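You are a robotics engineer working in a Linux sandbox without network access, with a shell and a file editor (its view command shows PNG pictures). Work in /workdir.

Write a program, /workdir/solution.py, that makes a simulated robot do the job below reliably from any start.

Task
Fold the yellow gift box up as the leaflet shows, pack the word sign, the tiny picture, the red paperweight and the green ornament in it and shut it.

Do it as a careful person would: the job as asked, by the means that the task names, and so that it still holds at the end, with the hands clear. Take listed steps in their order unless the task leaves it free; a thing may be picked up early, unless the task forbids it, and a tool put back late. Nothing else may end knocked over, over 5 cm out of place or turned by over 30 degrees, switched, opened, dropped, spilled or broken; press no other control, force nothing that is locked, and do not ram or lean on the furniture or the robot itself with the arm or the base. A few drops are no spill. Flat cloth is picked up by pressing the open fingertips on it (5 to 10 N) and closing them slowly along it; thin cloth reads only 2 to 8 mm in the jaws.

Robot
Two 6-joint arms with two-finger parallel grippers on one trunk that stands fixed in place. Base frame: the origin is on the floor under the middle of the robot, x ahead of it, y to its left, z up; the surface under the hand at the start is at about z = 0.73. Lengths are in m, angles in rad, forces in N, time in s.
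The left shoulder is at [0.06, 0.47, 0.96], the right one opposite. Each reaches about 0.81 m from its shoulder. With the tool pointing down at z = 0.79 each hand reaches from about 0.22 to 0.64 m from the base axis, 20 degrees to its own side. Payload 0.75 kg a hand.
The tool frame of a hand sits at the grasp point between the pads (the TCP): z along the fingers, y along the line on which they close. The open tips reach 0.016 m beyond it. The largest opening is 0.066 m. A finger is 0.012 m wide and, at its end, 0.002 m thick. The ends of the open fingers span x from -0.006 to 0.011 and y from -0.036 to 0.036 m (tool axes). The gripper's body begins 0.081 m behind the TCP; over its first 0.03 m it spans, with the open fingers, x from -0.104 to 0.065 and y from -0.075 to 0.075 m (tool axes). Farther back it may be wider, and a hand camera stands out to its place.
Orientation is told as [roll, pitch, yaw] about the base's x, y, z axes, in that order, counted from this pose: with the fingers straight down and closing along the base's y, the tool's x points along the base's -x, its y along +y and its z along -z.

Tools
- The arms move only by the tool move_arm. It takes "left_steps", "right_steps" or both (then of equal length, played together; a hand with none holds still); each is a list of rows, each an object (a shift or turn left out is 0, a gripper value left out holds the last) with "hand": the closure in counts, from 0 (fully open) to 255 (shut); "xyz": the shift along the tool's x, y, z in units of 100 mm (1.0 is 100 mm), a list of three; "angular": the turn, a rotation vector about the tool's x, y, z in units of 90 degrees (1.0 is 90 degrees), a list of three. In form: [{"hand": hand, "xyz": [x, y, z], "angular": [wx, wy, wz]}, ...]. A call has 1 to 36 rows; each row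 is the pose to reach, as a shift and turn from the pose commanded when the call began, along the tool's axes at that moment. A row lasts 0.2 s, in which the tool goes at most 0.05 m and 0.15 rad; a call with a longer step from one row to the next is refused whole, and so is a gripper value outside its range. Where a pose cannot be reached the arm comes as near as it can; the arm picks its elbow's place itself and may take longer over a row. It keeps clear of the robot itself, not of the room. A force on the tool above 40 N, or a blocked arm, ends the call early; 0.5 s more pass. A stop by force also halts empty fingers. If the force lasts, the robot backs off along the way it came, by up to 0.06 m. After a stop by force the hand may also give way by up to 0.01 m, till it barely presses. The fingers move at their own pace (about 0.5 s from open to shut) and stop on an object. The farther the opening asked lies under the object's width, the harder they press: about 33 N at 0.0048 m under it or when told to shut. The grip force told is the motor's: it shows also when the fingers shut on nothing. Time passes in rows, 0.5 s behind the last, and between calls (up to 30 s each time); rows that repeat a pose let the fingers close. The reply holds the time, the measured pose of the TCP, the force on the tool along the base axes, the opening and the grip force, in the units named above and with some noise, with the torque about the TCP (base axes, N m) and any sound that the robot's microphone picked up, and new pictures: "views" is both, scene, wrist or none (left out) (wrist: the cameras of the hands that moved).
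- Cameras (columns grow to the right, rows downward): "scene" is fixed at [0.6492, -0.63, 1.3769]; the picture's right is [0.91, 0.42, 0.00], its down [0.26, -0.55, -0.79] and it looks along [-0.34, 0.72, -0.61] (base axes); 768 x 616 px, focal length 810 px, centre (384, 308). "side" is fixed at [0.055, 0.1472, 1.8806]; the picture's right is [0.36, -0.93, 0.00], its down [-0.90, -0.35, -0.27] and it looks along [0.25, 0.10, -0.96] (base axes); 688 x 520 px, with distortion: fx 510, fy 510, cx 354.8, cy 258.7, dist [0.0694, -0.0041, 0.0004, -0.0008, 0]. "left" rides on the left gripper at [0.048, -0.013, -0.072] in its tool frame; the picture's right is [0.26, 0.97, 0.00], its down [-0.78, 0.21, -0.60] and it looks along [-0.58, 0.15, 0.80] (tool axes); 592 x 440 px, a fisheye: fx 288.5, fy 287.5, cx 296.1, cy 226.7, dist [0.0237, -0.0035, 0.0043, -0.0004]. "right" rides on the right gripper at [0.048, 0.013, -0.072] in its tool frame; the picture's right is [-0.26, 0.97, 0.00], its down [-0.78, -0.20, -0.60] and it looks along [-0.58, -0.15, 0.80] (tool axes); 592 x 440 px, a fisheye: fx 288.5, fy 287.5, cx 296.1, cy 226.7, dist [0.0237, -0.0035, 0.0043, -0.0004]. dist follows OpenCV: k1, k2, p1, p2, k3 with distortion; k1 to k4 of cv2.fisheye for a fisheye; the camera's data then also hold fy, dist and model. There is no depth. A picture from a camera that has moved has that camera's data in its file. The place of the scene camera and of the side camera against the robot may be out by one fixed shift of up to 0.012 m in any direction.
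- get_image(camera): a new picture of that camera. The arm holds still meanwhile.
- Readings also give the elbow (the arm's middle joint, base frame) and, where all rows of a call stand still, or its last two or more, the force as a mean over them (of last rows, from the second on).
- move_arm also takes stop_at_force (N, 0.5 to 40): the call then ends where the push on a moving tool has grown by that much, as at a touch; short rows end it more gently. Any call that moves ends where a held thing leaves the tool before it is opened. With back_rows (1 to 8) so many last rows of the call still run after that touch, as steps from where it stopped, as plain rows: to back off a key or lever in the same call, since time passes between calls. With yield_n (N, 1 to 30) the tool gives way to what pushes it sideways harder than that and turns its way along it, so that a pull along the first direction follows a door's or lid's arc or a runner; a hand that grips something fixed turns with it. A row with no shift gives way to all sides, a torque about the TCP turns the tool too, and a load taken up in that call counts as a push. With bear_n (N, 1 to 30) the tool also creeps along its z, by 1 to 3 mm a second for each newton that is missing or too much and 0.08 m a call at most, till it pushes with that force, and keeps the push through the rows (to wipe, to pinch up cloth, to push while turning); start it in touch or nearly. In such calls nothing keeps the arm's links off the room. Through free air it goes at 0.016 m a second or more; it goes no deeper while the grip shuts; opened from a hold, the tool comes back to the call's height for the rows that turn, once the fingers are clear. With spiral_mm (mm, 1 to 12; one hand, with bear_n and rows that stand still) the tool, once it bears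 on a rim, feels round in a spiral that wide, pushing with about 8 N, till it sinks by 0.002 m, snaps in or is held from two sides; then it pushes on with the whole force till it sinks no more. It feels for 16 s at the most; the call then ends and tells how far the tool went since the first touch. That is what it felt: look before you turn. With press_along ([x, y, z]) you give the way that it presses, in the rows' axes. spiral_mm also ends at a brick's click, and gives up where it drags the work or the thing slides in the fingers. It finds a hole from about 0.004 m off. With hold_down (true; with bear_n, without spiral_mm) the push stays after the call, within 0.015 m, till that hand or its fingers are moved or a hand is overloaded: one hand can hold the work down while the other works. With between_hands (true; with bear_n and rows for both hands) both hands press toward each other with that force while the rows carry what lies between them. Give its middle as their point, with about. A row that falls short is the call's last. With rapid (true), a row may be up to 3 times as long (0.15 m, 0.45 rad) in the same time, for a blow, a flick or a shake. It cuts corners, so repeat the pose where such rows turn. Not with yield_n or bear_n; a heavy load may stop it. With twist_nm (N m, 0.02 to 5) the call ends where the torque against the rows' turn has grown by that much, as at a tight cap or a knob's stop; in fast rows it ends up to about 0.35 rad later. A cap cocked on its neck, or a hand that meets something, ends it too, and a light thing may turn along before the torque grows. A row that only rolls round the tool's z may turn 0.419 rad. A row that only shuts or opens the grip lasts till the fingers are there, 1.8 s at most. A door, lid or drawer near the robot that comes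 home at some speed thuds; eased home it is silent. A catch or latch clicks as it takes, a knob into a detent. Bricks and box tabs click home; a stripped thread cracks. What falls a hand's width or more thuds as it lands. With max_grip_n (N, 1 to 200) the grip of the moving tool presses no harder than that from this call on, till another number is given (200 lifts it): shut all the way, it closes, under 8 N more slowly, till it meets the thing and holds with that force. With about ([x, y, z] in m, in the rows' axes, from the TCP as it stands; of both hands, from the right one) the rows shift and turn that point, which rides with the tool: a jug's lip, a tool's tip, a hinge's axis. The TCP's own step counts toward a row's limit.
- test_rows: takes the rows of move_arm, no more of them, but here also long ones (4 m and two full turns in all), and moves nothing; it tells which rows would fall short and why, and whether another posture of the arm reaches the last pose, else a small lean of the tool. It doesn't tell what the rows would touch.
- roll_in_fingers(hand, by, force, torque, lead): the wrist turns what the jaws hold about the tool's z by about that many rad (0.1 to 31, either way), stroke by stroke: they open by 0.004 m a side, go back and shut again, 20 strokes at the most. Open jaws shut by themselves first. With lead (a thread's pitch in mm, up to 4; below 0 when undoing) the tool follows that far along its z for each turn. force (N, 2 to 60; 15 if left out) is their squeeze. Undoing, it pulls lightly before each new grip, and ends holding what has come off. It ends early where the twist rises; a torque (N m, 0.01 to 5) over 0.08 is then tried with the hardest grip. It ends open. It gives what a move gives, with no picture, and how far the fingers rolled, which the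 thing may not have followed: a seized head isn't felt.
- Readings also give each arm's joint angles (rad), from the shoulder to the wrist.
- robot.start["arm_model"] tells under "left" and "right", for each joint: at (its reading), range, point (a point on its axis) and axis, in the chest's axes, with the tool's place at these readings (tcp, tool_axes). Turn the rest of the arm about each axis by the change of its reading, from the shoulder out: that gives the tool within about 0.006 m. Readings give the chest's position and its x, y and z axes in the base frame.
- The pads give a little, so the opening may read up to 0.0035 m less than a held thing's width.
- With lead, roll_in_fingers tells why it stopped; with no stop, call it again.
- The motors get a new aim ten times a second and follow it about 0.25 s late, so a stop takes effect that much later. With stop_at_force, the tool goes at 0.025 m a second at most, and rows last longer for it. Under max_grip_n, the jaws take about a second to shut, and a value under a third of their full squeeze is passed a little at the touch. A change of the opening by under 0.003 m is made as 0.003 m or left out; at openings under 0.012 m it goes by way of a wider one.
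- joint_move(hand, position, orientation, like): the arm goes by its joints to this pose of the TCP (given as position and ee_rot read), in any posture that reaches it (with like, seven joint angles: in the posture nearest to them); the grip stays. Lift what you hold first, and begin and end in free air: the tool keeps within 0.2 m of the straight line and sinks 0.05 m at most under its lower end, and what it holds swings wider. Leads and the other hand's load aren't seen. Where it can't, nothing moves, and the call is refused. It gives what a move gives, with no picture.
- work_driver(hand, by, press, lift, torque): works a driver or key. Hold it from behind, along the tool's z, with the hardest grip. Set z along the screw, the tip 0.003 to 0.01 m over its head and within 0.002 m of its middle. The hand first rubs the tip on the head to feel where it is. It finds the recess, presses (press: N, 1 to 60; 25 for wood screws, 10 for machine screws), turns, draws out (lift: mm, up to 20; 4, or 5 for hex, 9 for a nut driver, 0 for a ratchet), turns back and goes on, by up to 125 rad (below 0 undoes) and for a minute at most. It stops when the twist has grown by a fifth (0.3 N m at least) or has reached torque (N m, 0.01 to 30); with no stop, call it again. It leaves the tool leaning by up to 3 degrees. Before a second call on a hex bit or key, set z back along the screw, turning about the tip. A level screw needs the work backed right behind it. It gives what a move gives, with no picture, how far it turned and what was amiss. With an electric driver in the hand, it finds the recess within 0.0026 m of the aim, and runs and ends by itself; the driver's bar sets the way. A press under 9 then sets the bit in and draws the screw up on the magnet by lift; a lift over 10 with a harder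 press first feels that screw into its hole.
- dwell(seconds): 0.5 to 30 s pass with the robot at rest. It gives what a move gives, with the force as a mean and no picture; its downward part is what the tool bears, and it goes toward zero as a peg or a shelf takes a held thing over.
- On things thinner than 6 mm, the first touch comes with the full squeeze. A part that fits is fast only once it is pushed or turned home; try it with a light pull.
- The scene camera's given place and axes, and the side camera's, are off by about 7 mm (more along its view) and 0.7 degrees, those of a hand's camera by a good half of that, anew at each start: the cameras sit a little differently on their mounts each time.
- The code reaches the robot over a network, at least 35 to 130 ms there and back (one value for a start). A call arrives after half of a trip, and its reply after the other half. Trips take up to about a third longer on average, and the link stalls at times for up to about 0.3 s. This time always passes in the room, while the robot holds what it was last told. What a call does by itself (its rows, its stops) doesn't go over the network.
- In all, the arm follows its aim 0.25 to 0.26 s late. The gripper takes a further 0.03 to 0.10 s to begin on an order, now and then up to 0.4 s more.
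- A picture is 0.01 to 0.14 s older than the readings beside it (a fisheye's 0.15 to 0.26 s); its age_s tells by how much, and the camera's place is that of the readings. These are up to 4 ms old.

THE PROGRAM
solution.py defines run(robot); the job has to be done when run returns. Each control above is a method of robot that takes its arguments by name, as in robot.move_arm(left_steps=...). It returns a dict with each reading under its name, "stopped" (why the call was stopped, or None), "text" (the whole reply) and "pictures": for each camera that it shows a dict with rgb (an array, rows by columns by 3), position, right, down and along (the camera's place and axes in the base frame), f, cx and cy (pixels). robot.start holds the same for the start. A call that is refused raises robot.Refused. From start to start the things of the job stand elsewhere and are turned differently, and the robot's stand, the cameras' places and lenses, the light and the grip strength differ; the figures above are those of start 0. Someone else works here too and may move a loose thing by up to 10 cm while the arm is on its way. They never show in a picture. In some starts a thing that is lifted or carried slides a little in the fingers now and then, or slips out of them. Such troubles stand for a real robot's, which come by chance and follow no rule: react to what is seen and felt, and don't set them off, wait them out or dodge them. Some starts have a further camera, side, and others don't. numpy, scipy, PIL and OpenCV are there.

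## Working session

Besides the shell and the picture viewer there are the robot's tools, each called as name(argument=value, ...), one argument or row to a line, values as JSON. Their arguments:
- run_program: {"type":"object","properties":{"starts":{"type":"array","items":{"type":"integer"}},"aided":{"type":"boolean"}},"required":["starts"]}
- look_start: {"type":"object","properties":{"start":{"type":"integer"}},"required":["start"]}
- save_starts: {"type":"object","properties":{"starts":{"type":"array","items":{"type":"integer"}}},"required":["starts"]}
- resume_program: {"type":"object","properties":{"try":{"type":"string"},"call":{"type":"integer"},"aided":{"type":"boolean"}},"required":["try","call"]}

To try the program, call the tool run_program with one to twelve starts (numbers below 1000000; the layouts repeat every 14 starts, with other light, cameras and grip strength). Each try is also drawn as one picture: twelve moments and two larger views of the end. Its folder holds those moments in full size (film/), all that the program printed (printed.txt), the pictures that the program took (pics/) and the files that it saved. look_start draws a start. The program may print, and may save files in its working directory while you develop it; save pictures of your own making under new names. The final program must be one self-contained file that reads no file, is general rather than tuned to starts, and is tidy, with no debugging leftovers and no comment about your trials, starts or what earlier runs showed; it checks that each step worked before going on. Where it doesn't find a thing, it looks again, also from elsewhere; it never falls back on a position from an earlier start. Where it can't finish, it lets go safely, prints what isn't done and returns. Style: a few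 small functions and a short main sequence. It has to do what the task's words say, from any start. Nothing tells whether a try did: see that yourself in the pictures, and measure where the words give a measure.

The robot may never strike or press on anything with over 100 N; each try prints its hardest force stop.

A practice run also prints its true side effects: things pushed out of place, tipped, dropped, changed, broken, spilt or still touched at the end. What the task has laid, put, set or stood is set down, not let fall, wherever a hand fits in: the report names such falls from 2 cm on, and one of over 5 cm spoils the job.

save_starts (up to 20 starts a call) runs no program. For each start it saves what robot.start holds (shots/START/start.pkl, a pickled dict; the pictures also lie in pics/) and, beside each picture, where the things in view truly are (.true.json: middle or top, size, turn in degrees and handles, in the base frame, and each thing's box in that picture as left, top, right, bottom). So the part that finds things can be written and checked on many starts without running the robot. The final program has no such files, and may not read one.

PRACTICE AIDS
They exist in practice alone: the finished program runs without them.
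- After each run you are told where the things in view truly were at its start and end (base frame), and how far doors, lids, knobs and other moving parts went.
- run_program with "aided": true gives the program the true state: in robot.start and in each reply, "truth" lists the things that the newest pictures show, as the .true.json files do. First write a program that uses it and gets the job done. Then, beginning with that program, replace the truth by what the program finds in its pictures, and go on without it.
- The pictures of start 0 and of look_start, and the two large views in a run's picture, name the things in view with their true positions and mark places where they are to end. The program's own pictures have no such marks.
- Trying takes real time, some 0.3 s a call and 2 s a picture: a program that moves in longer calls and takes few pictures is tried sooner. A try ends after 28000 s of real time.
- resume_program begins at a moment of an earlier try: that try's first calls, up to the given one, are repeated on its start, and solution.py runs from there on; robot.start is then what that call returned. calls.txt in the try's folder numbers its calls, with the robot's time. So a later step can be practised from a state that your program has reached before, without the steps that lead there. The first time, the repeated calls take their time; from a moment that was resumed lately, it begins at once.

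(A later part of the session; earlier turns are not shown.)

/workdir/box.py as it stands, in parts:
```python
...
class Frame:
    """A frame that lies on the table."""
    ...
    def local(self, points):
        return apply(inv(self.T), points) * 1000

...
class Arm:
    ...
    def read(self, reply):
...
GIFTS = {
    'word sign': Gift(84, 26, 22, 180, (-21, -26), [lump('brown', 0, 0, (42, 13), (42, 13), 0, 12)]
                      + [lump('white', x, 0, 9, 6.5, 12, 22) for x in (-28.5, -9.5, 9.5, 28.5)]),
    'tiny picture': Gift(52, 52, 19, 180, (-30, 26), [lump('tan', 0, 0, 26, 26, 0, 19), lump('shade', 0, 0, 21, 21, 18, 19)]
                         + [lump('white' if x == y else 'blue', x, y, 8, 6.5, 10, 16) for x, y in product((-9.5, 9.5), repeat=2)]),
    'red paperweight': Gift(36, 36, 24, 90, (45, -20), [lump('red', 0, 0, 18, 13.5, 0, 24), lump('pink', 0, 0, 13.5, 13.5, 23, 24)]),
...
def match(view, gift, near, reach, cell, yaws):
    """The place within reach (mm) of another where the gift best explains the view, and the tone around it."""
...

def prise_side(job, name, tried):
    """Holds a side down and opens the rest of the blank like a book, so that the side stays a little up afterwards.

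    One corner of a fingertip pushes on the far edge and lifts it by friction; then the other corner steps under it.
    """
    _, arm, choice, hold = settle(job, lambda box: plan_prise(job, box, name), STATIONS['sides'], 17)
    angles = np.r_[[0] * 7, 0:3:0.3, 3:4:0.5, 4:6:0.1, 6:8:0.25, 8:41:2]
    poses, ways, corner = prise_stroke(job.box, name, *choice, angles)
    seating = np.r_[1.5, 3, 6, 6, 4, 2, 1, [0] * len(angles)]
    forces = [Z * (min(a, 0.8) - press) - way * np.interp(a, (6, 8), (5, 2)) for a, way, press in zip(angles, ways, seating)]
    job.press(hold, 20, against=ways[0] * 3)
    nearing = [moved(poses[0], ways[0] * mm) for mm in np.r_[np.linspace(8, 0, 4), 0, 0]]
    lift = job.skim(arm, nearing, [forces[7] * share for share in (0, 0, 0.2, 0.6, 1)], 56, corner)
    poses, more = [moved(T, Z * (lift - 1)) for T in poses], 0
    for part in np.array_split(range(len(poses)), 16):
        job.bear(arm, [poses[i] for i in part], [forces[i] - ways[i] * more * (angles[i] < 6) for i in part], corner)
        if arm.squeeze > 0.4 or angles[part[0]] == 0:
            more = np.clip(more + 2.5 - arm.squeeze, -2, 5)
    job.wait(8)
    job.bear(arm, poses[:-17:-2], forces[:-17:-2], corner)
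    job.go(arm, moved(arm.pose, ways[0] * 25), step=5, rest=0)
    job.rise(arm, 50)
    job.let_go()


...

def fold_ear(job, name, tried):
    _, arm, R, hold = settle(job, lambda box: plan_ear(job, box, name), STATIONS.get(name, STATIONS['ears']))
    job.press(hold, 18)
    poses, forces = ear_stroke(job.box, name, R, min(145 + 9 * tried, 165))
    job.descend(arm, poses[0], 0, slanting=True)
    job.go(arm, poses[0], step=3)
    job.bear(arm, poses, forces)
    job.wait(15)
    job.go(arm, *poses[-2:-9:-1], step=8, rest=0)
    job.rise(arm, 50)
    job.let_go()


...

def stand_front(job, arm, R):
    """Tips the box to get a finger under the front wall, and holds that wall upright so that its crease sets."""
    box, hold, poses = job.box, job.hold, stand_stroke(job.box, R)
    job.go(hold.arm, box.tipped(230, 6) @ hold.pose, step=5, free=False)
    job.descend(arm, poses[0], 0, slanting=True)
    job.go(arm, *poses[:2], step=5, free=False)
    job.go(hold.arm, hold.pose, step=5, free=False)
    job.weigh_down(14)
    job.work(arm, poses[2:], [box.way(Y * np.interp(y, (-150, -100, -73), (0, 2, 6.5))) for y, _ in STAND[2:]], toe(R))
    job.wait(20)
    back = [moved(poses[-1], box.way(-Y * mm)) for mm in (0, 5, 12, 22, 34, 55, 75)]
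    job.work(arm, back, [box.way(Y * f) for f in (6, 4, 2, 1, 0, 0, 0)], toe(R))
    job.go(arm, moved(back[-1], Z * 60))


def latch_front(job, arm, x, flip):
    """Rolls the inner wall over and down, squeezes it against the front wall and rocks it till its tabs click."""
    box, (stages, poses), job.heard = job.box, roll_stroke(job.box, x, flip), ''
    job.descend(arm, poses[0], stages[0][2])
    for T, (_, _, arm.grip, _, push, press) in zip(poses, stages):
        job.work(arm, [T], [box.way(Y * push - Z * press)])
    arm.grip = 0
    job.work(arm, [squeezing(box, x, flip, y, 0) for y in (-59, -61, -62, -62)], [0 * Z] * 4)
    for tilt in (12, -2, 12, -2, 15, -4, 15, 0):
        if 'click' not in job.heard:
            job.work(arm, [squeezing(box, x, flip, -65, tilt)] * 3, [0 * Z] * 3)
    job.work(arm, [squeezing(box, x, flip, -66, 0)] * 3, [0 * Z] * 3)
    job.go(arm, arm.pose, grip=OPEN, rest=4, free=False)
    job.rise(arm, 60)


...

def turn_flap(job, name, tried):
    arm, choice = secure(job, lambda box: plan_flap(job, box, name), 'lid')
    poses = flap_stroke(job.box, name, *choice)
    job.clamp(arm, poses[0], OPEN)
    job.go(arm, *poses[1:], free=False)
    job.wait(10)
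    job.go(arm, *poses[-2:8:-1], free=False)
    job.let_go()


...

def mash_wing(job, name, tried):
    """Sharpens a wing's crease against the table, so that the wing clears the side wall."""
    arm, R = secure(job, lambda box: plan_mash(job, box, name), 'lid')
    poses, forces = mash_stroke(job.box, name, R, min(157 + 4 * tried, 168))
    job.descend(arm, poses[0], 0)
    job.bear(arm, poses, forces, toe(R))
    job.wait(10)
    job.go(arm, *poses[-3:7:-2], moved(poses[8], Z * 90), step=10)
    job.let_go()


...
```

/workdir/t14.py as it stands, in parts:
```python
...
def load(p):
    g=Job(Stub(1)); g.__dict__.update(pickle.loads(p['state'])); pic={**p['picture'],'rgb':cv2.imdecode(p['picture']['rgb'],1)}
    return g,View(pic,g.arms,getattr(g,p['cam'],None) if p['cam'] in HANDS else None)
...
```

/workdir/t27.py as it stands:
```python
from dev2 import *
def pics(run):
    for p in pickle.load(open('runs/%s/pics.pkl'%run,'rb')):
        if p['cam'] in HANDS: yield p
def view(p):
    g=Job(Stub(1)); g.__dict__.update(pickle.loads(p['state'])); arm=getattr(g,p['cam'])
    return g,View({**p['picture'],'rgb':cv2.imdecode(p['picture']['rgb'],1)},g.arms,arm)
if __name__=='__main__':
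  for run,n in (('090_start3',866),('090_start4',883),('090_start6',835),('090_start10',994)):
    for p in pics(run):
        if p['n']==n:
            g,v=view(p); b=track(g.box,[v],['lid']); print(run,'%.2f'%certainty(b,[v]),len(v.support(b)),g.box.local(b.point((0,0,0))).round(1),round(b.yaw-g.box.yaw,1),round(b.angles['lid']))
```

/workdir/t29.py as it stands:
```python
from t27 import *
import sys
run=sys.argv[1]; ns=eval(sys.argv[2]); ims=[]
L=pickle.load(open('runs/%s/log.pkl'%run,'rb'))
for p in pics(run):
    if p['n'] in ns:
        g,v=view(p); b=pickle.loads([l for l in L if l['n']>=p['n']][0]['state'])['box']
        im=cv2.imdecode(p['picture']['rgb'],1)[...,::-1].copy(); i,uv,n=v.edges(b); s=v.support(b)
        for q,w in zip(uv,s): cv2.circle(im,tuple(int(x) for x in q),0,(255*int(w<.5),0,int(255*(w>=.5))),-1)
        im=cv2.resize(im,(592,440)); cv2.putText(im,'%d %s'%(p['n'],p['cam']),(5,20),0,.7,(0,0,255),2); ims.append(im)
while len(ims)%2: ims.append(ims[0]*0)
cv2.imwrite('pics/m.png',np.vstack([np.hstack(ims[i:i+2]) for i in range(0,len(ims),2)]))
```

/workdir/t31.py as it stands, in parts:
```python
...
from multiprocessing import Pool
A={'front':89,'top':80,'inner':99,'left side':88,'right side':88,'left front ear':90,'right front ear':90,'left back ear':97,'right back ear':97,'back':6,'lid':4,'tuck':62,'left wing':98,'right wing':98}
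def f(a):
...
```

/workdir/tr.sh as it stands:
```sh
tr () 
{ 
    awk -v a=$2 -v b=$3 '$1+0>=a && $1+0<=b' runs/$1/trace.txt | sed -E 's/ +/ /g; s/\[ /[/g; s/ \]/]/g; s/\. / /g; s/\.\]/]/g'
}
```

```bash
cd /workdir; . ./tr.sh; tr 094_start41 211 224 | cut -c1-200; echo; tr 094_start30 128 215 | grep -A14 "fold_side left" | cut -c1-200;  grep -A16 "fold_side left" runs/094_start30/trace.txt | sed -E 's/ +/ /g' | cut -c1-160; grep "settle" runs/094_start41/log.txt | head -5
```

```text
211 r r27 [311 -253.7 234.8] [368.4 -286.3 234.7] F [-1 8 0] o 66.0 g 0.1 miss [-0.7 0.4 0.8]
212 r r16 [36.2 5.1 79] F [9 -11 2] o 0.0 g 25.7 miss [0.9 0.5 -2.8]
213 r r7 [34.7 4.3 27.7] F [7 -9 5] o 0.0 g 26.0 miss [-0.5 -0.3 0.8]
214 r r5 [34.8 4 11.5] F [7 -10 4] o 0.0 g 25.6 miss [-0.3 -0.6 -0.3]
215 r r9 [34.7 4.5 5.5] F [9 -7 27] o 0.0 g 26.4 miss [-0.4 0 -1.3]
216 l r24 [-171.3 27.9 63.1] [-142.5 27.9 84.6] F [1 1 3] o 35.9 g 0.1 miss [4.6 -1.9 -0]
217 l r7 [-139.5 31 19.3] [-110.7 31 40.8] F [-4 -1 4] o 35.9 g 0.0 miss [4.1 1.1 0.7]
218 l r4 [-129.4 30.3 8.5] [-100.6 30.3 30] F [-4 -2 4] o 35.9 g 0.0 miss [5.4 0.3 2]
219 l r4 [-129.2 31.1 3.9] [-100.2 31.2 25.2] F [-6 -2 10] o 36.0 g 0.3 miss [2.8 1.1 1.4]
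220 l r18 [-129.1 30.9 4] [-100 31.4 24.7] F [-3 0 6] o 35.7 g 0.1 miss [-62.1 1.1 -20.6]
221 l r5 [-129.5 31 3.7] [-94.5 31.1 29.1] F [-8 -5 15] o 43.2 g 0.0 miss [2.4 -0.1 2]
222 l r8 [-175.3 30.9 58.1] [-139.7 31.1 83.3] F [4 4 -7] o 43.7 g 0.0 miss [-2.3 0 -0.6]
223 l r24 [-204.3 41 232.6] [-166.5 18.9 232.9] F [1 1 -4] o 43.7 g 0.0 miss [-1.4 -0 -1.2]

== fold_side left side: call 244, 728 s, real 1485 (moves 1286 pics 70)
 settle 25 left y30,[ 0.6 0. -0.8]x+0 hold [35. 0.] [-0.2 0.4 -0.9]
245 r r15 [35.9 5.6 81.7] F [ 6. -13. 2.] o 0.0 g 22.3 miss [ 1.3 -0.2 1.3]
246 r r7 [35.8 3. 23.1] F [ 6. -10. 3.] o 0.0 g 23.1 miss [ 1.1 -2.7 -2.2]
247 r r4 [33.3 7.4 12.2] F [ 7. -12. 4.] o 0.0 g 22.9 miss [-1.3 1.5 1.8]
248 r r9 [32.7 7.7 4.5] F [ 10. -11. 24.] o 0.0 g 22.9 miss [-1.8 1.8 -1. ]
249 l r25 [-172.3 28.7 63.2] [-143.3 28.7 84.6] F [ 1. -0. 2.] o 36.0 g 0.1 miss [ 3.8 -1.1 0.1]
250 l r7 [-139.6 28.7 18.7] [-110.6 28.8 40.1] F [-4. -2. 5.] o 36.0 g 0.0 miss [ 4.2 -1.2 0.1]
251 l r4 [-132. 29.7 7.9] [-103. 29.8 29.3] F [-4. -1. 5.] o 36.0 g 0.1 miss [ 2.9 -0.2 1.4]
252 l r3 [-129.9 30.1 4. ] [-101. 30.3 25.3] F [-5. -3. 4.] o 36.0 g 0.0 miss [2. 0.3 1.5]
253 l r18 [-68.1 30.2 23.2] [-38.7 30.3 44.4] F [-10. -2. 6.] o 36.3 g 1.3 miss [-1.1 0.2 -1.1]
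254 l r2 [-66.3 30.4 21.7] [-36.9 30.4 42.9] F [-12. -1. 8.] o 36.3 g 0.8 miss [-1.2 0.4 -0.9]
255 l r2 [-65.3 30.4 20.5] [-36.1 30.5 41.7] F [-12. -2. 11.] o 36.0 g 0.0 miss [-1.9 0.4 -0.5]
256 l r2 [-64.1 30.3 19.3] [-34.9 30.3 40.3] F [-12. -3. 13.] o 36.0 g 0.5 miss [-2.1 0.3 0. ]
257 l r2 [-62.6 30.5 17.6] [-33.4 30.5 38.7] F [-16. -4. 18.] o 36.0 g 0.0 miss [-2. 0.5 0.2]
258 l r2 [-61.2 30.6 15.7] [-32.3 30.7 36.6] F [-15. -2. 15.] o 35.7 g 0.2 miss [-1.9 0.6 0.3]
 held LS157 LFE-67 LBE-67 LW1 RS95 RFE-43 RBE-43 RW1 (0.364 0.115 -60.0 tilt 0) open 36.0 0.0
  settle 27 left 0,1,1 hold [102.   0.] [-0.5  0.4 -0.8]
  settle 19 right -50,1,1 hold [-102.  -50.] [ 0.1  0.1 -1. ]
  settle 25 right y-10,[-0.6  0.  -0.8]x+0 hold [-10.   0.] [ 0.6  0.1 -0.8]
  settle 25 left y30,[ 0.6  0.  -0.8]x+0 hold [35.  0.] [ 0.   0.6 -0.8]
  settle 25 left y30,[ 0.6  0.  -0.8]x+0 hold [35.  0.] [-0.2  0.4 -0.9]
```

```bash
cd /workdir; grep -A200 "^== shut_lid" runs/094_start39/log.txt | grep -v "^==" | cut -c1-170 | head -24; python3 - <<'E'
import pickle,numpy as np
from dev2 import *
for p in pickle.load(open('runs/094_start39/pics.pkl','rb')):
    if 812<p['n']<945:
        t=p['truth']; b=t['yellow gift box']; F=Frame(*b['centre'][:2],b['yaw'])
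        print(p['n'],p['cam'][0],b['centre'][:2],b['yaw'],b['tilt'],[tuple(F.local(np.array(t[n]['centre']))[:2].round().astype(int).tolist()) for n in GIFTS],round(t['back wall']['now']),round(t['lid']['now']))
E
python3 t29.py 094_start39 "range(850,866)" | tail -3
```

```text
  settle 24 left [ 0.4 -0.4 -0.8]x-1 hold [ 52. -67.] [-0.6  0.  -0.8]
  seen 0.316 0.081 -41.6 (0.312 0.078 -42.0 tilt 0) BW 8/6 LID 3/4 views 2 cert 0.82 call 833
  TROUBLE the box is not where it was [('tuck_in', 1741)]
  TROUBLE the box is not where it was [('shut_lid', 1776), ('w', 72), ('tuck_in', 1741)]
  PRINT lid: the box is not where it was
  seen 0.300 0.107 -40.0 (0.285 0.087 -40.0 tilt 0) BW 79/45 LID 7/40 TK 88/59 views 5 cert 0.57 call 874
  seen 0.328 0.082 -43.5 (0.323 0.077 -43.0 tilt 0) BW 79/41 LID 7/35 TK 88/59 views 2 cert 0.62 call 895
  settle 27 left [ 0.7 -0.2 -0.7]x-1 hold [ 52. -67.] [-0.6  0.  -0.8]
  seen 0.329 0.080 -43.5 (0.324 0.076 -44.0 tilt 0) BW 41/42 LID 38/52 TK 88/59 views 2 cert 0.69 call 911
  TROUBLE the left hand has no free way [('tuck_in', 1747), ('descend', 915), ('fly', 904)]
  TROUBLE the left hand has no free way [('shut_lid', 1776), ('w', 72), ('tuck_in', 1747)]
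  PRINT lid: the left hand has no free way
  seen 0.335 0.069 -52.6 (0.334 0.063 -52.0 tilt 0) BW 44/46 LID 55/42 TK 32/59 views 2 cert 0.65 call 939
  seen 0.321 0.078 -42.5 (0.316 0.074 -42.0 tilt 0) LID 55/41 TK 32/59 views 2 cert 0.63 call 960
  settle 27 left [ 0.5 -0.5 -0.7]x-1 hold [ 52. -67.] [-0.6  0.  -0.8]
  seen 0.320 0.075 -41.9 (0.315 0.071 -42.0 tilt 0) BW 50/46 LID 37/40 TK 32/59 views 3 cert 0.69 call 978
   held FW89 WT82 IW97 BW85 LID82 TK85 LS88 LFE90 LBE89 LW92 RS89 RFE90 RBE89 RW99 (0.316 0.074 -42.0 tilt 0) open 0.0 65.2
   held FW89 WT82 IW97 BW85 LID82 TK85 LS88 LFE90 LBE89 LW92 RS89 RFE90 RBE89 RW99 (0.316 0.074 -42.0 tilt 0) open 0.0 65.9
  seen 0.320 0.079 -41.9 (0.316 0.074 -42.0 tilt 0) BW 86/85 LID 79/82 TK 88/85 views 2 cert 0.73 call 1032
  settle 2 left [ 0.4 -0.4 -0.8]x-1 hold [ 52. -67.] [-0.6  0.  -0.8]
  seen 0.319 0.076 -41.7 (0.315 0.071 -41.0 tilt 0) BW 47/44 LID 57/48 TK 88/60 views 5 cert 0.58 call 1054
   !! hands within 9 mm at call 1064
   !! hands within 10 mm at call 1067
   held FW89 WT82 IW99 BW85 LID83 TK89 LS88 LFE90 LBE89 LW92 RS89 RFE90 RBE89 RW99 (0.317 0.074 -41.0 tilt 0) open 0.0 65.4
814 r [0.311, 0.077] -42.0 0 [(-18, -23), (-28, 22), (45, -20), (36, 34)] 6 4
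831 l [0.312, 0.078] -42.0 0 [(-18, -23), (-28, 22), (45, -20), (36, 34)] 6 4
833 l [0.312, 0.078] -42.0 0 [(-18, -23), (-27, 21), (45, -20), (36, 34)] 6 4
853 r [0.346, 0.087] -15.0 32 [(-43, -23), (-54, 22), (7, -20), (-14, 37)] 88 73
861 l [0.286, 0.086] -41.0 0 [(-41, -25), (-58, 21), (18, -24), (-9, 36)] 38 60
864 r [0.285, 0.087] -40.0 0 [(-42, -25), (-58, 22), (19, -24), (-9, 37)] 45 40
867 l [0.285, 0.087] -40.0 0 [(-42, -25), (-58, 22), (19, -24), (-9, 37)] 45 40
870 r [0.285, 0.087] -40.0 0 [(-42, -25), (-58, 22), (19, -24), (-9, 37)] 45 40
873 l [0.285, 0.087] -40.0 0 [(-42, -25), (-58, 22), (19, -24), (-9, 37)] 45 40
891 l [0.323, 0.077] -43.0 0 [(-42, -47), (-57, -8), (18, -42), (-8, -2)] 41 35
894 r [0.323, 0.077] -43.0 0 [(-42, -47), (-57, -8), (18, -42), (-8, -2)] 41 35
909 l [0.325, 0.076] -44.0 0 [(-42, -49), (-57, -10), (18, -43), (-8, -3)] 42 52
911 l [0.324, 0.076] -44.0 0 [(-41, -48), (-57, -9), (19, -43), (-8, -3)] 42 52
923 r [0.324, 0.076] -43.0 0 [(-42, -49), (-57, -9), (18, -43), (-8, -3)] 83 66
935 l [0.333, 0.062] -52.0 0 [(-41, -48), (-57, -8), (19, -43), (-7, -3)] 42 58
938 r [0.334, 0.063] -52.0 0 [(-42, -49), (-57, -10), (18, -43), (-8, -4)] 46 42
```

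View /workdir/pics/m.png

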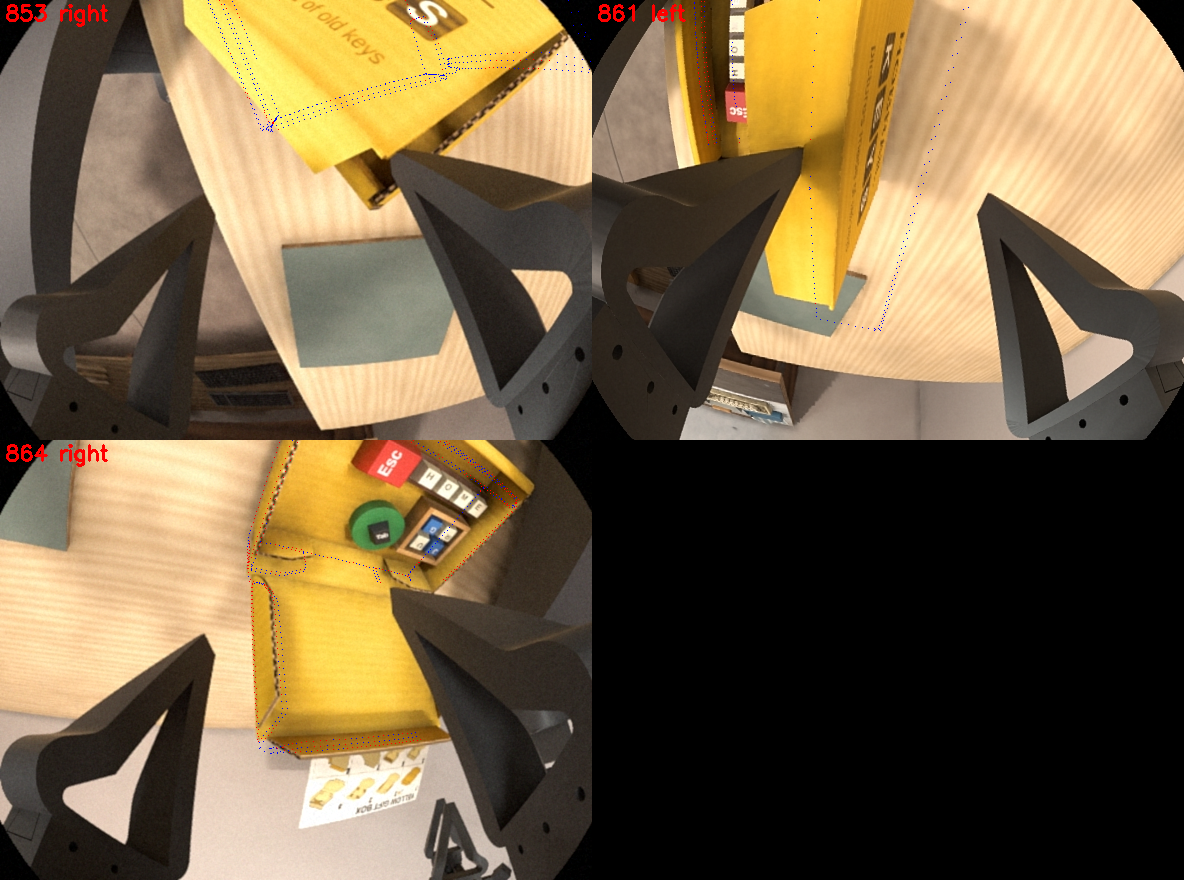

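```bash
cd /workdir; . ./tr.sh; tr 094_start39 834 853 | cut -c1-150; echo; grep -A22 "^== swing_lid" runs/094_start30/trace.txt | head -0; n=$(grep -o "== tuck_in : call [0-9]*" runs/094_start30/log.txt | grep -o "[0-9]*$"); tr 094_start30 $((n-8)) $((n+2)) | cut -c1-150; for s in 29 30 33 34 35 36 37 39; do python3 lg.py 094 $s shut_lid | tail -n +2 | cut -c1-330 | head -2; done
```

```text
834 l r36 [-106.2 207.5 80.1] F [0 -0 3] o 0.0 g 26.0 miss [0.1 -7 1.6]
835 l r3 [-104.8 210.3 78] F [1 0 2] o 0.0 g 25.7 miss [1.2 -4.1 -0.6]
836 l r7 [-100.2 214 25.7] F [-3 -2 4] o 0.0 g 26.4 miss [5.7 -0.6 2]
837 l r5 [-101.1 215.5 11.3] F [-2 -1 4] o 0.0 g 26.0 miss [4.8 0.8 2.7]
838 l r6 [-102.6 214.3 4.5] F [-5 -3 13] o 0.0 g 26.0 miss [3.4 -0.3 2.9]
839 l r2 [-103 214.5 4.6] F [5 2 -7] o 0.0 g 25.7 miss [3.1 -0.1 1.8]
840 l r2 [-103 214.6 4.7] F [4 3 -6] o 0.0 g 25.8 miss [3.1 -0 1.5]
841 l r2 [-103.5 214.2 5.4] F [4 2 -7] o 0.0 g 25.9 miss [2.6 -0.4 1.8]
842 l r2 [-96.8 214.3 5.2] F [-5 -3 2] o 0.0 g 25.9 miss [2 -0.3 1.7]
843 l r2 [-89.1 214.8 5.3] F [-4 -2 4] o 0.0 g 25.6 miss [2.5 0.2 1.6]
844 l r2 [-84.8 216.3 4.8] F [-7 -2 5] o 0.0 g 25.8 miss [-0.4 1.7 0.9]
845 l r2 [-78 218.9 4.9] F [-8 -1 4] o 0.0 g 25.9 miss [-0.9 4.2 0.6]
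846 l r33 [-38.3 18.6 133.1] F [-1 2 4] o 0.0 g 25.9 miss [0.8 5.7 -0.1]
848 r r3 [54.8 -63.1 26.9] [54.8 -71.5 26.9] F [1 -2 2] o 8.4 g 32.9 miss [3.1 0.5 -1]
849 r r6 [50.9 -58 27.3] [50.8 -78.4 27.3] F [0 8 -1] o 20.4 g 0.0 miss [-0.7 -0.4 -0.6]
850 r r12 [141.9 -76.7 91.5] [141.8 -97.1 91.3] F [1 13 -4] o 20.4 g 0.0 miss [-2.7 0.9 0.7]
851 l r11 [-38.5 15.2 80.6] F [-2 1 5] o 0.0 g 26.0 miss [0.6 3.2 1.2]
852 r r11 [73 -2 148.3] [68.5 -67.5 147.9] F [8 -15 2] o 65.7 g 0.0 miss [35.4 8.7 1.7]

984 l r2 [-90.9 212.4 5] F [-6 -2 4] o 0.0 g 22.7 miss [0.8 -2.3 0.3]
985 l r2 [-85.6 212.9 5] F [-7 -3 4] o 0.0 g 22.8 miss [-1.1 -1.8 -0]
986 l r2 [-79.5 215.6 4.8] F [-8 -2 5] o 0.0 g 22.6 miss [-2.2 0.9 -0.5]
987 l r33 [-36.8 18.7 134.5] F [1 2 4] o 0.0 g 23.0 miss [2.2 5.8 1.4]
989 r r2 [53.5 -64.6 27.4] [53.5 -73.3 27.4] F [1 11 -7] o 8.7 g 28.9 miss [2.2 -1.3 -0.5]
990 r r6 [52.4 -55.7 29.9] [52.3 -75.2 29.7] F [-0 -4 0] o 19.5 g 0.0 miss [1.1 2 1.9]
991 r r12 [142.5 -78.5 90.2] [142.4 -98 90.1] F [2 10 -6] o 19.5 g 0.1 miss [-1.7 -0.7 -0.6]
992 l r11 [-37.8 14.8 83.3] F [3 1 5] o 0.0 g 22.5 miss [1.3 2.9 3.7]
993 r r11 [38 -9.5 146.4] [38.2 -74.9 146.5] F [3 -15 -1] o 65.4 g 0.0 miss [3 1.6 -0]
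shut_lid lid@953 swing_lid@953 w24l [BW 8/7 LID 4/4 c82] >> call 980 stopped in row 2 (left hand): the force on the tool passed its limit at 47 N (the readings are fro !!a hand was stopped by force [('swing_lid', 1702), ('skim', 934),  !!a hand was stopped by force [('shut_lid', 1775), ('w', 72), ('swi [BW 9/8 LID 2/4 TK 63/59 c
shut_lid lid@993 swing_lid@993 w24l [BW 8/8 LID 6/4 c80] tuck_in@1027 !! hands within 8 mm at call 1027 held(FW89 BW89 LID94 TK86 RW102) held(FW89 BW88 LID95 TK84 RW102) [BW 87/88 LID 90/95 TK 90/84 c71] end FW89 WT80 IW99 BW88 LID95 TK84 LS90 LFE90 LBE89 LW94 RS90 RFE90 RBE90 RW102 (0.308 0.064 -43.0 tilt 0) open 66.0 66.0
shut_lid lid@956 swing_lid@956 w24l [BW 6/6 LID 5/4 c85] tuck_in@992 held(FW89 BW88 LID95 TK84 RW103) held(FW89 BW87 LID96 TK84 RW103) [BW 87/87 LID 95/96 TK 93/84 c70] end FW89 WT81 IW98 BW87 LID96 TK84 LS90 LFE90 LBE90 LW94 RS90 RFE90 RBE89 RW103 (0.314 0.070 -42.0 tilt 0) open 66.0 66.0
end@1037
shut_lid lid@879 swing_lid@879 w24l [BW 7/7 LID 5/4 c81] tuck_in@916 !! hands within 8 mm at call 916 held(FW89 BW87 LID96 TK84 RW103) held(FW89 BW87 LID96 TK84 RW103) [BW 85/87 LID 97/96 TK 87/84 c75] end FW89 WT86 IW93 BW87 LID96 TK84 LS90 LFE90 LBE89 LW95 RS91 RFE90 RBE89 RW103 (0.315 0.073 -40.0 tilt 0) open 66.0 66.0
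end@961
shut_lid lid@1108 swing_lid@1108 w24l [BW 10/10 LID 5/5 c84] tuck_in@1145 held(FW89 BW87 LID96 TK84 RW102) held(FW89 BW87 LID96 TK84 RW102) [BW 86/87 LID 96/96 TK 95/84 c72] end FW89 WT80 IW98 BW87 LID96 TK84 LS90 LFE90 LBE89 LW93 RS91 RFE90 RBE89 RW102 (0.307 0.068 -40.0 tilt 0) open 65.9 65.9
end@1190
shut_lid lid@1133 swing_lid@1133 w24l [BW 13/12 LID 5/6 c83] tuck_in@1167 !! hands within 9 mm at call 1167 held(FW89 BW87 LID96 TK82 RW102) held(FW89 BW87 LID96 TK82 RW102) [BW 87/87 LID 95/96 TK 92/82 c67] end FW89 WT83 IW97 BW87 LID96 TK82 LS90 LFE90 LBE89 LW96 RS90 RFE90 RBE90 RW102 (0.306 0.069 -41.0 tilt 0) open 65.5 65.5
end@1213
shut_lid lid@1010 swing_lid@1010 w24l [BW 6/6 LID 5/4 c85] tuck_in@1048 !! hands within 8 mm at call 1048 held(FW90 IW105 BW88 LID96 TK82 RW102) held(FW90 IW105 BW87 LID96 TK82 RW102) [BW 86/87 LID 96/96 TK 91/82 c76] end FW90 WT75 IW105 BW87 LID96 TK82 LS90 LFE90 LBE90 LW97 RS90 RFE90 RBE89 RW102 (0.315 0.072 -41.0 tilt 0) open
end@1093
shut_lid lid@1109 swing_lid@1109 w24l [BW 8/7 LID 4/4 c85] tuck_in@1148 !! hands within 9 mm at call 1148 held(FW89 BW88 LID95 TK85 RW103) held(FW89 BW88 LID95 TK84 RW103) [BW 87/88 LID 95/95 TK 86/84 c76] end FW89 WT81 IW98 BW88 LID95 TK84 LS90 LFE90 LBE90 LW93 RS90 RFE90 RBE89 RW103 (0.311 0.069 -42.0 tilt 0) open 65.9 65.5
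end@1193
shut_lid lid@817 swing_lid@817 w24l [BW 8/6 LID 3/4 c82] tuck_in@851 !!the box is not where it was [('tuck_in', 1741)] !!the box is not where it was [('shut_lid', 1776), ('w', 72), ('tuc [BW 79/45 LID 7/40 TK 88/59 v5 c57]
shut_lid lid@874 swing_lid@874 carry@874 [BW 79/41 LID 7/35 TK 88/59 c62] w27l [BW 41/42 LID 38/52 TK 88/59 c69] tuck_in@921 !!the left hand has no free way [('tuck_in', 1747), ('descend', 915 !!the left hand has no free way [('shut_lid', 1776), ('w', 72), ('t [BW 44/46 LID 55/42 TK 32/59 c65]
```

```bash
cd /workdir; for s in 29 30 33 34 35 36 37 39 28; do echo "-- $s: $(grep '^==' runs/094_start$s/log.txt | sed -E 's/== ([a-z_]+) ?([a-z ]*): call ([0-9]+).*/\1 \2/' | sed -E 's/prise_side/P/;s/fold_side/S/;s/fold_ear/E/;s/fold_front front/FF/;s/raise_lid back/RAISE/;s/turn_flap/T/;s/mash_wing/M/;s/move_gift .*/G/;s/left /l/;s/right /r/;s/front ear/f/;s/back ear/b/;s/side//;s/wing$//;s/carry/c/;s/swivel/sw/;s/stand_front/st/;s/latch_front/la/' | tr -d ' ' | /usr/bin/tr '\n' ' ')"; done 2>&1 | cut -c1-300; type tr | head -1
```

```text
bash: line 454: /usr/bin/tr: No such file or directory
-- 29: 
bash: line 454: /usr/bin/tr: No such file or directory
-- 30: 
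bash: line 454: /usr/bin/tr: No such file or directory
-- 33: 
bash: line 454: /usr/bin/tr: No such file or directory
-- 34: 
bash: line 454: /usr/bin/tr: No such file or directory
-- 35: 
bash: line 454: /usr/bin/tr: No such file or directory
-- 36: 
bash: line 454: /usr/bin/tr: No such file or directory
-- 37: 
bash: line 454: /usr/bin/tr: No such file or directory
-- 39: 
bash: line 454: /usr/bin/tr: No such file or directory
-- 28: 
tr is /bin/tr
```

```bash
cd /workdir; for s in 29 30 33 34 35 36 37 39 28; do echo "-- $s"; grep -A12 "^== raise_lid" runs/094_start$s/trace.txt >/dev/null; python3 - <<E
import re
L=open('runs/094_start$s/trace.txt').read().split('\n')
i=[k for k,l in enumerate(L) if l.startswith('== raise_lid')][0]
out=[]
for l in L[i:i+70]:
    m=re.match(r'(\d+) l r(\d+) \[\s*(\S+)\s+(\S+)\s+(\S+?)\s*\] F \[\s*(\S+)\s+(\S+)\s+(\S+?)\s*\]',l)
    if m and float(m.group(5))<16 and float(m.group(4))>150: out.append('%s (%s %s %s) F %s %s'%(m.group(1),m.group(3),m.group(4),m.group(5),m.group(6),m.group(8)))
print(' | '.join(out))
E
done; python3 lg.py 094 36 fold_front | cut -c1-420 | head -5;  . ./tr.sh; tr 094_start29 972 980 | cut -c1-120
```

```text
-- 29
573 (-124.6 202. 15.7) F -1. 4. | 574 (-94.7 200.3 11.8) F -5. 2.
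-- 30
542 (-94. 199.2 12.3) F -5. 3.
-- 33
477 (-126.7 198.6 13.4) F -0. 4. | 478 (-96.7 197.7 13.2) F -5. 4.
-- 34
514 (-93.1 201. 12.7) F -5. 3.
-- 35
518 (-124. 201.7 15.6) F -1. 3. | 519 (-94.1 200.4 10.9) F -5. 3.
-- 36
609 (-117.2 202.3 15.) F 3. 3. | 610 (-88.4 200.3 11.8) F -5. 3.
-- 37
710 (-94.8 201.8 11.8) F -5. 4.
-- 39
437 (-93.4 199.8 12.3) F -4. 4.
-- 28
523 (-124.9 201. 15.4) F -0. 2. | 524 (-94.5 202.5 12.3) F -6. 4.
--- start 36
fold_front front@335 carry@335 [ c84] w21r stand_front@355 held() [FW 54/33 WT 20/56 IW -1/3 v3 c79] latch_front@374 >> call 389 stopped in row 2 (right hand): the force on the tool passed its limit at 40 N (the readings are fr !!a hand was stopped by force [('latch_front', 1390), ('work', 971) !!a hand was stopped by force [('fold_front', 1411), ('w', 72), ('l [FW 40/39 WT 76/64 IW 101/2 c77]
fold_front front@402 w17r [FW 38/39 WT 30/64 IW 43/2 v3 c86] latch_front@414 [FW 53/52 WT 61/64 IW 5/2 c83]
fold_front front@455 carry@455 [ c83] w16r [FW 50/52 WT 62/64 IW 6/2 c89] latch_front@480 [FW 53/52 WT -5/26 IW 103/70 c81]
fold_front front@521 w15r [FW 55/52 WT -1/26 IW 91/70 c83] latch_front@531 [FW 88/90 WT 69/73 IW 98/106 c81]
972 l r7 [-103.1 214.8 23.7] F [-3 -2 5] o 0.0 g 22.7 miss [3 0.2 0.2]
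973 l r5 [-105.2 214.7 9.3] F [-3 -1 4] o 0.0 g 22.2 miss [1 0 0.8]
974 l r6 [-105.3 214.6 4.7] F [-12 -4 23] o 0.0 g 22.3 miss [0.9 0 3.2]
975 l r2 [-105.4 214.4 5.1] F [-1 -0 -1] o 0.0 g 22.6 miss [0.8 -0.2 2.4]
976 l r2 [-105.3 214.5 5.1] F [-2 1 -3] o 0.0 g 22.6 miss [0.9 -0.1 2]
977 l r2 [-104.9 215 5.2] F [2 2 -5] o 0.0 g 22.3 miss [1.3 0.3 1.7]
978 l r2 [-100.4 214.6 5] F [-15 -4 15] o 0.0 g 22.0 miss [-1.5 -0.1 1.5]
979 l r2 [-100 214.7 4.8] F [-26 -6 25] o 0.0 g 22.5 miss [-8.2 0.2 0.9]
980 l r2 [-98.8 214.3 4.9] F [-12 -2 14] o 0.0 g 0.0 miss [-14.1 -0.1 0.5]
```

```bash
cd /workdir; for s in 28 29 30 33 34 35 36 37 39; do echo "-- $s: $(python3 lg.py 094 $s | sed -E 's/\[[^]]*\]//g; s/held\([^)]*\)//g; s/find_gift[^@]*call [0-9]+//g; s/ w[0-9n][0-9a-z]*//g; s/@[0-9]+//g; s/prise_side/P/g;s/fold_side/S/g;s/fold_ear/E/g;s/fold_front front/FF/g;s/raise_lid back/RAISE/;s/turn_flap/T/;s/mash_wing/M/;s/move_gift [a-z]* [a-z]*/G/;s/carry/c/g;s/swivel/sw/g;s/stand_front/st/;s/latch_front/la/; s/>> call [0-9]+ //g; s/stopped in row.*limit at/STOP/; s/^survey.*//; s/^end.*//; s/shut_lid.*/SHUT/; s/ +/ /g' | cut -c1-60 | tail -n +2 | tr '\n' '|' | sed -E 's/ *\| */|/g')"; done; grep -h "held\|seen" runs/094_start36/log.txt | grep -o "WT \?[0-9/]* IW \?[0-9/]*" | tail -14 | tr '\n' ','
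```

```text
-- 28: ||P RS sw|P LS|S LS|S RS|E RFE c|E RBE|E LBE|E LBE c|E LFE c|FF c st la|RAISE c heard: click, click|T LW|T RW|T tuck c !!the left hand has no free way|T tuck !!the left hand has no free way|T tuck !!the left hand has no free way|T tuck !!the left hand has no free way|T tuck !!the left hand has no free way|T tuck c !!the left hand has no free way|T tuck !!the left hand has no free way FAILED Trouble('the c|
-- 29: ||P RS sw|P RS|P RS|P LS|S LS|S RS|E RFE c|E RBE|E LBE|E LFE c|FF c st la stopped in row 2 (right hand): the held thing lef|RAISE c|T LW|T RW|T tuck|M LW|M RW c|G|G|G|G|SHUT|SHUT||
-- 30: ||P RS sw|P RS|P LS|S RS|S LS|E RFE c|E RBE c|E LBE|E LFE c|FF c st la heard: click, click|RAISE c|T LW|T RW|T tuck|M LW c|M RW c|G|draw_nearer word sign|G|G|G|G|SHUT||
-- 33: ||P RS sw|P LS|S RS|S LS|E RFE c|E RBE|E LBE|E LFE c|FF c st la|RAISE c heard: click, click|T LW|T RW|T tuck|M LW c|M RW c|G|G|G|G|SHUT||
-- 34: ||P RS sw sw|P LS|S LS|S RS|E RFE c|E RBE|E LBE|E LFE c|FF c st la heard: click, click|RAISE c|T LW|T RW|T tuck c|M LW|M RW c|G|G|G|G c|G c|G c|G|SHUT||
-- 35: ||P RS|P LS sw|S LS|S RS|E RFE c|E RFE c|E RBE|E LBE|E LFE c|FF c st la stopped in row 1 (right hand): the held thing lef|RAISE c|T LW|T RW|T tuck|M LW c|M RW c|G !!it is not where it was|G !!it is not where it was|G c|G c|G c|G|G|G stopped in row 5 (right hand): the held thing left the too|G|G|SHUT||
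-- 36: ||P RS|P LS|S RS|S LS c|E RFE c|E RBE|E LBE|E LFE c|FF c st la STOP 40 N (the readings are fr !!a hand was stopp|FF la|FF c la|FF la|RAISE c heard: click, click|T LW|T RW|T tuck|M LW|M RW c c|G|G|G|G|SHUT||
-- 37: ||P RS sw sw sw sw sw !!there is no place where both hands rea|P RS sw sw|P LS|S LS|S RS|E RFE c|E RBE|E LBE|E LFE c|FF c st la heard: click, click|RAISE c|T LW|T RW|T tuck c|M LW|M RW c|G|G|G|G|SHUT||
-- 39: ||P RS|P LS|S LS|S RS|E RFE c|E RBE|E LBE|E LFE c|FF c st la heard: click, click|RAISE c|T LW|T RW|T tuck|M LW|M RW c|G|G|G|G|SHUT|SHUT|SHUT|SHUT|SHUT|SHUT|
WT84 IW2,WT 20/56 IW ,WT 76/64 IW 101/2,WT 30/64 IW 43/2,WT 61/64 IW 5/2,WT 62/64 IW 6/2,WT 69/73 IW 98/106,WT75 IW105,WT75 IW105,
```

```bash
cd /workdir; grep -c "click" runs/094_start{29,35}/log.txt; grep -h "click" runs/094_start{29,35}/log.txt | cut -c1-30,150-220; for s in 29 30; do python3 lg.py 094 $s | grep "^prise" | cut -c1-200; done; grep -E "seen|TROUB" runs/094_start37/log.txt | head -7 | cut -c1-70; for s in 34 35; do grep -A400 "^== move_gift" runs/094_start$s/log.txt | grep -B400 "^== shut_lid" | grep -E "seen|^== (move|carry)|>>|find_gift" | sed -E 's/: call ([0-9]+),.*/@\1/; s/ views.*//; s/ tilt 0//; s/ BW.*//; s/find_gift [a-z]* [a-z]*/f/; s/ call [0-9]+$//; s/== //; s/ +/ /g; s/err\([^)]*\) //' | cut -c1-70 | tr '\n' ';' | cut -c1-2300; echo; done
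```

```text
runs/094_start29/log.txt:1
runs/094_start35/log.txt:1
   >> call 519 heard: click, c
   >> call 464 heard: click, c
prise_side RS@30 swivel@30 [ c92] w29l [LS 0/0 RS 2/0 c91]
prise_side RS@116 w29l [LS 1/0 RS 1/0 c92]
prise_side RS@165 w29l [LS 3/1 RS 17/16 c91]
prise_side LS@212 w29r [LS 15/14 RS 22/20 c91]
prise_side RS@30 swivel@30 [ c93] w25l [LS -0/0 RS -1/-0 c93]
prise_side RS@117 w26l [LS 1/1 RS 15/16 c93]
prise_side LS@165 w28r [LS 13/14 RS 20/20 c93]
  seen 0.374 0.132 -47.0 (0.366 0.132 -46.0 tilt 0)  views 2 cert 0.94
  seen 0.376 0.130 -47.1 (0.367 0.131 -46.0 tilt 0)  views 2 cert 0.94
  seen 0.375 0.129 -47.9 (0.367 0.130 -47.0 tilt 0)  views 2 cert 0.95
  seen 0.375 0.129 -48.3 (0.367 0.130 -48.0 tilt 0)  views 2 cert 0.93
  seen 0.376 0.128 -49.0 (0.367 0.128 -48.0 tilt 0)  views 2 cert 0.94
  TROUBLE there is no place where both hands reach the box [('prise_si
  seen 0.375 0.128 -49.2 (0.367 0.128 -48.0 tilt 0) LS -1/0 RS -0/0 vi
move_gift word sign@776; seen 0.312 0.083 -42.9 (0.309 0.081 -43.0); f 0.49 f3 in box (-13 -23 180); f 0.54 f9 in box (340 49 172);move_gift tiny picture@808; seen 0.314 0.084 -42.7 (0.310 0.082 -43.0); f 0.60 f3 in box (-30 25 179); f 0.70 f9 in box (232 -51 104);move_gift red paperweight@840; seen 0.314 0.084 -42.8 (0.310 0.082 -43.0); f 0.38 f3 in box (44 -6 78); f 0.56 f9 in box (328 -51 54);move_gift green ornament@872; seen 0.294 0.107 -38.7 (0.291 0.104 -38.0);carry @909; seen 0.314 0.078 -41.8 (0.309 0.076 -42.0) ; f 0.55 f9 in box (324 -52 49);move_gift green ornament@932; seen 0.304 0.089 -40.2 (0.301 0.087 -40.0);carry @969; seen 0.315 0.077 -41.9 (0.311 0.076 -42.0) ; f 0.55 f9 in box (324 -55 49);move_gift green ornament@992; seen 0.297 0.093 -39.6 (0.295 0.091 -39.0);carry @1029; seen 0.314 0.079 -41.7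 (0.309 0.077 -41.0) ; f 0.55 f9 in box (323 -60 49);move_gift green ornament@1052; seen 0.315 0.081 -41.6 (0.311 0.080 -41.0); f 0.27 f3 in box (-37 31 32); f 0.38 f3 in box (-14 -19 178); f 0.57 f3 in box (-29 28 179); f 0.34 f3 in box (46 -5 79); f 0.28 f3 in box (-37 31 47);

move_gift word sign@773; seen 0.314 0.082 -41.1 (0.309 0.080 -41.0); f 0.40 f9 in box (217 51 190);move_gift word sign@789; seen 0.314 0.082 -41.3 (0.309 0.080 -41.0); f 0.41 f9 in box (217 51 190);move_gift word sign@805; seen 0.212 0.149 -51.9 (0.208 0.147 -52.0);carry @845; seen 0.315 0.078 -41.5 (0.309 0.076 -42.0) ; f 0.39 f9 in box (218 51 192);move_gift word sign@862; seen 0.211 0.180 -67.8 (0.206 0.178 -68.0);carry @902; seen 0.317 0.079 -41.6 (0.311 0.076 -42.0) ; f 0.35 f9 in box (216 46 194);move_gift word sign@919; seen 0.264 0.175 -69.7 (0.259 0.172 -70.0);carry @956; seen 0.314 0.079 -41.4 (0.308 0.076 -41.0) ; f 0.36 f9 in box (220 43 194);move_gift word sign@973; seen 0.314 0.078 -41.4 (0.308 0.076 -41.0); f 0.37 f3 in box (-20 -17 180); f 0.37 f9 in box (318 61 175);move_gift tiny picture@1005; seen 0.314 0.078 -41.4 (0.308 0.076 -41.0); f 0.47 f3 in box (-30 31 179); f 0.70 f9 in box (251 7 111);move_gift red paperweight@1037; >> call 1043 stopped in row 5 (right hand): the held thing left the t; seen 0.314 0.078 -41.4 (0.308 0.076 -41.0); f 0.69 f9 in box (252 7 39);move_gift red paperweight@1059; seen 0.314 0.078 -41.5 (0.308 0.076 -41.0); f 0.40 f3 in box (51 -12 91); f 0.36 f9 in box (311 -35 48);move_gift green ornament@1092; seen 0.314 0.080 -41.4 (0.309 0.078 -41.0); f 0.38 f3 in box (36 38 44); f 0.41 f3 in box (-20 -16 180); f 0.49 f3 in box (-30 31 180); f 0.37 f3 in box (51 -13 91); f 0.42 f3 in box (36 37 44);
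```

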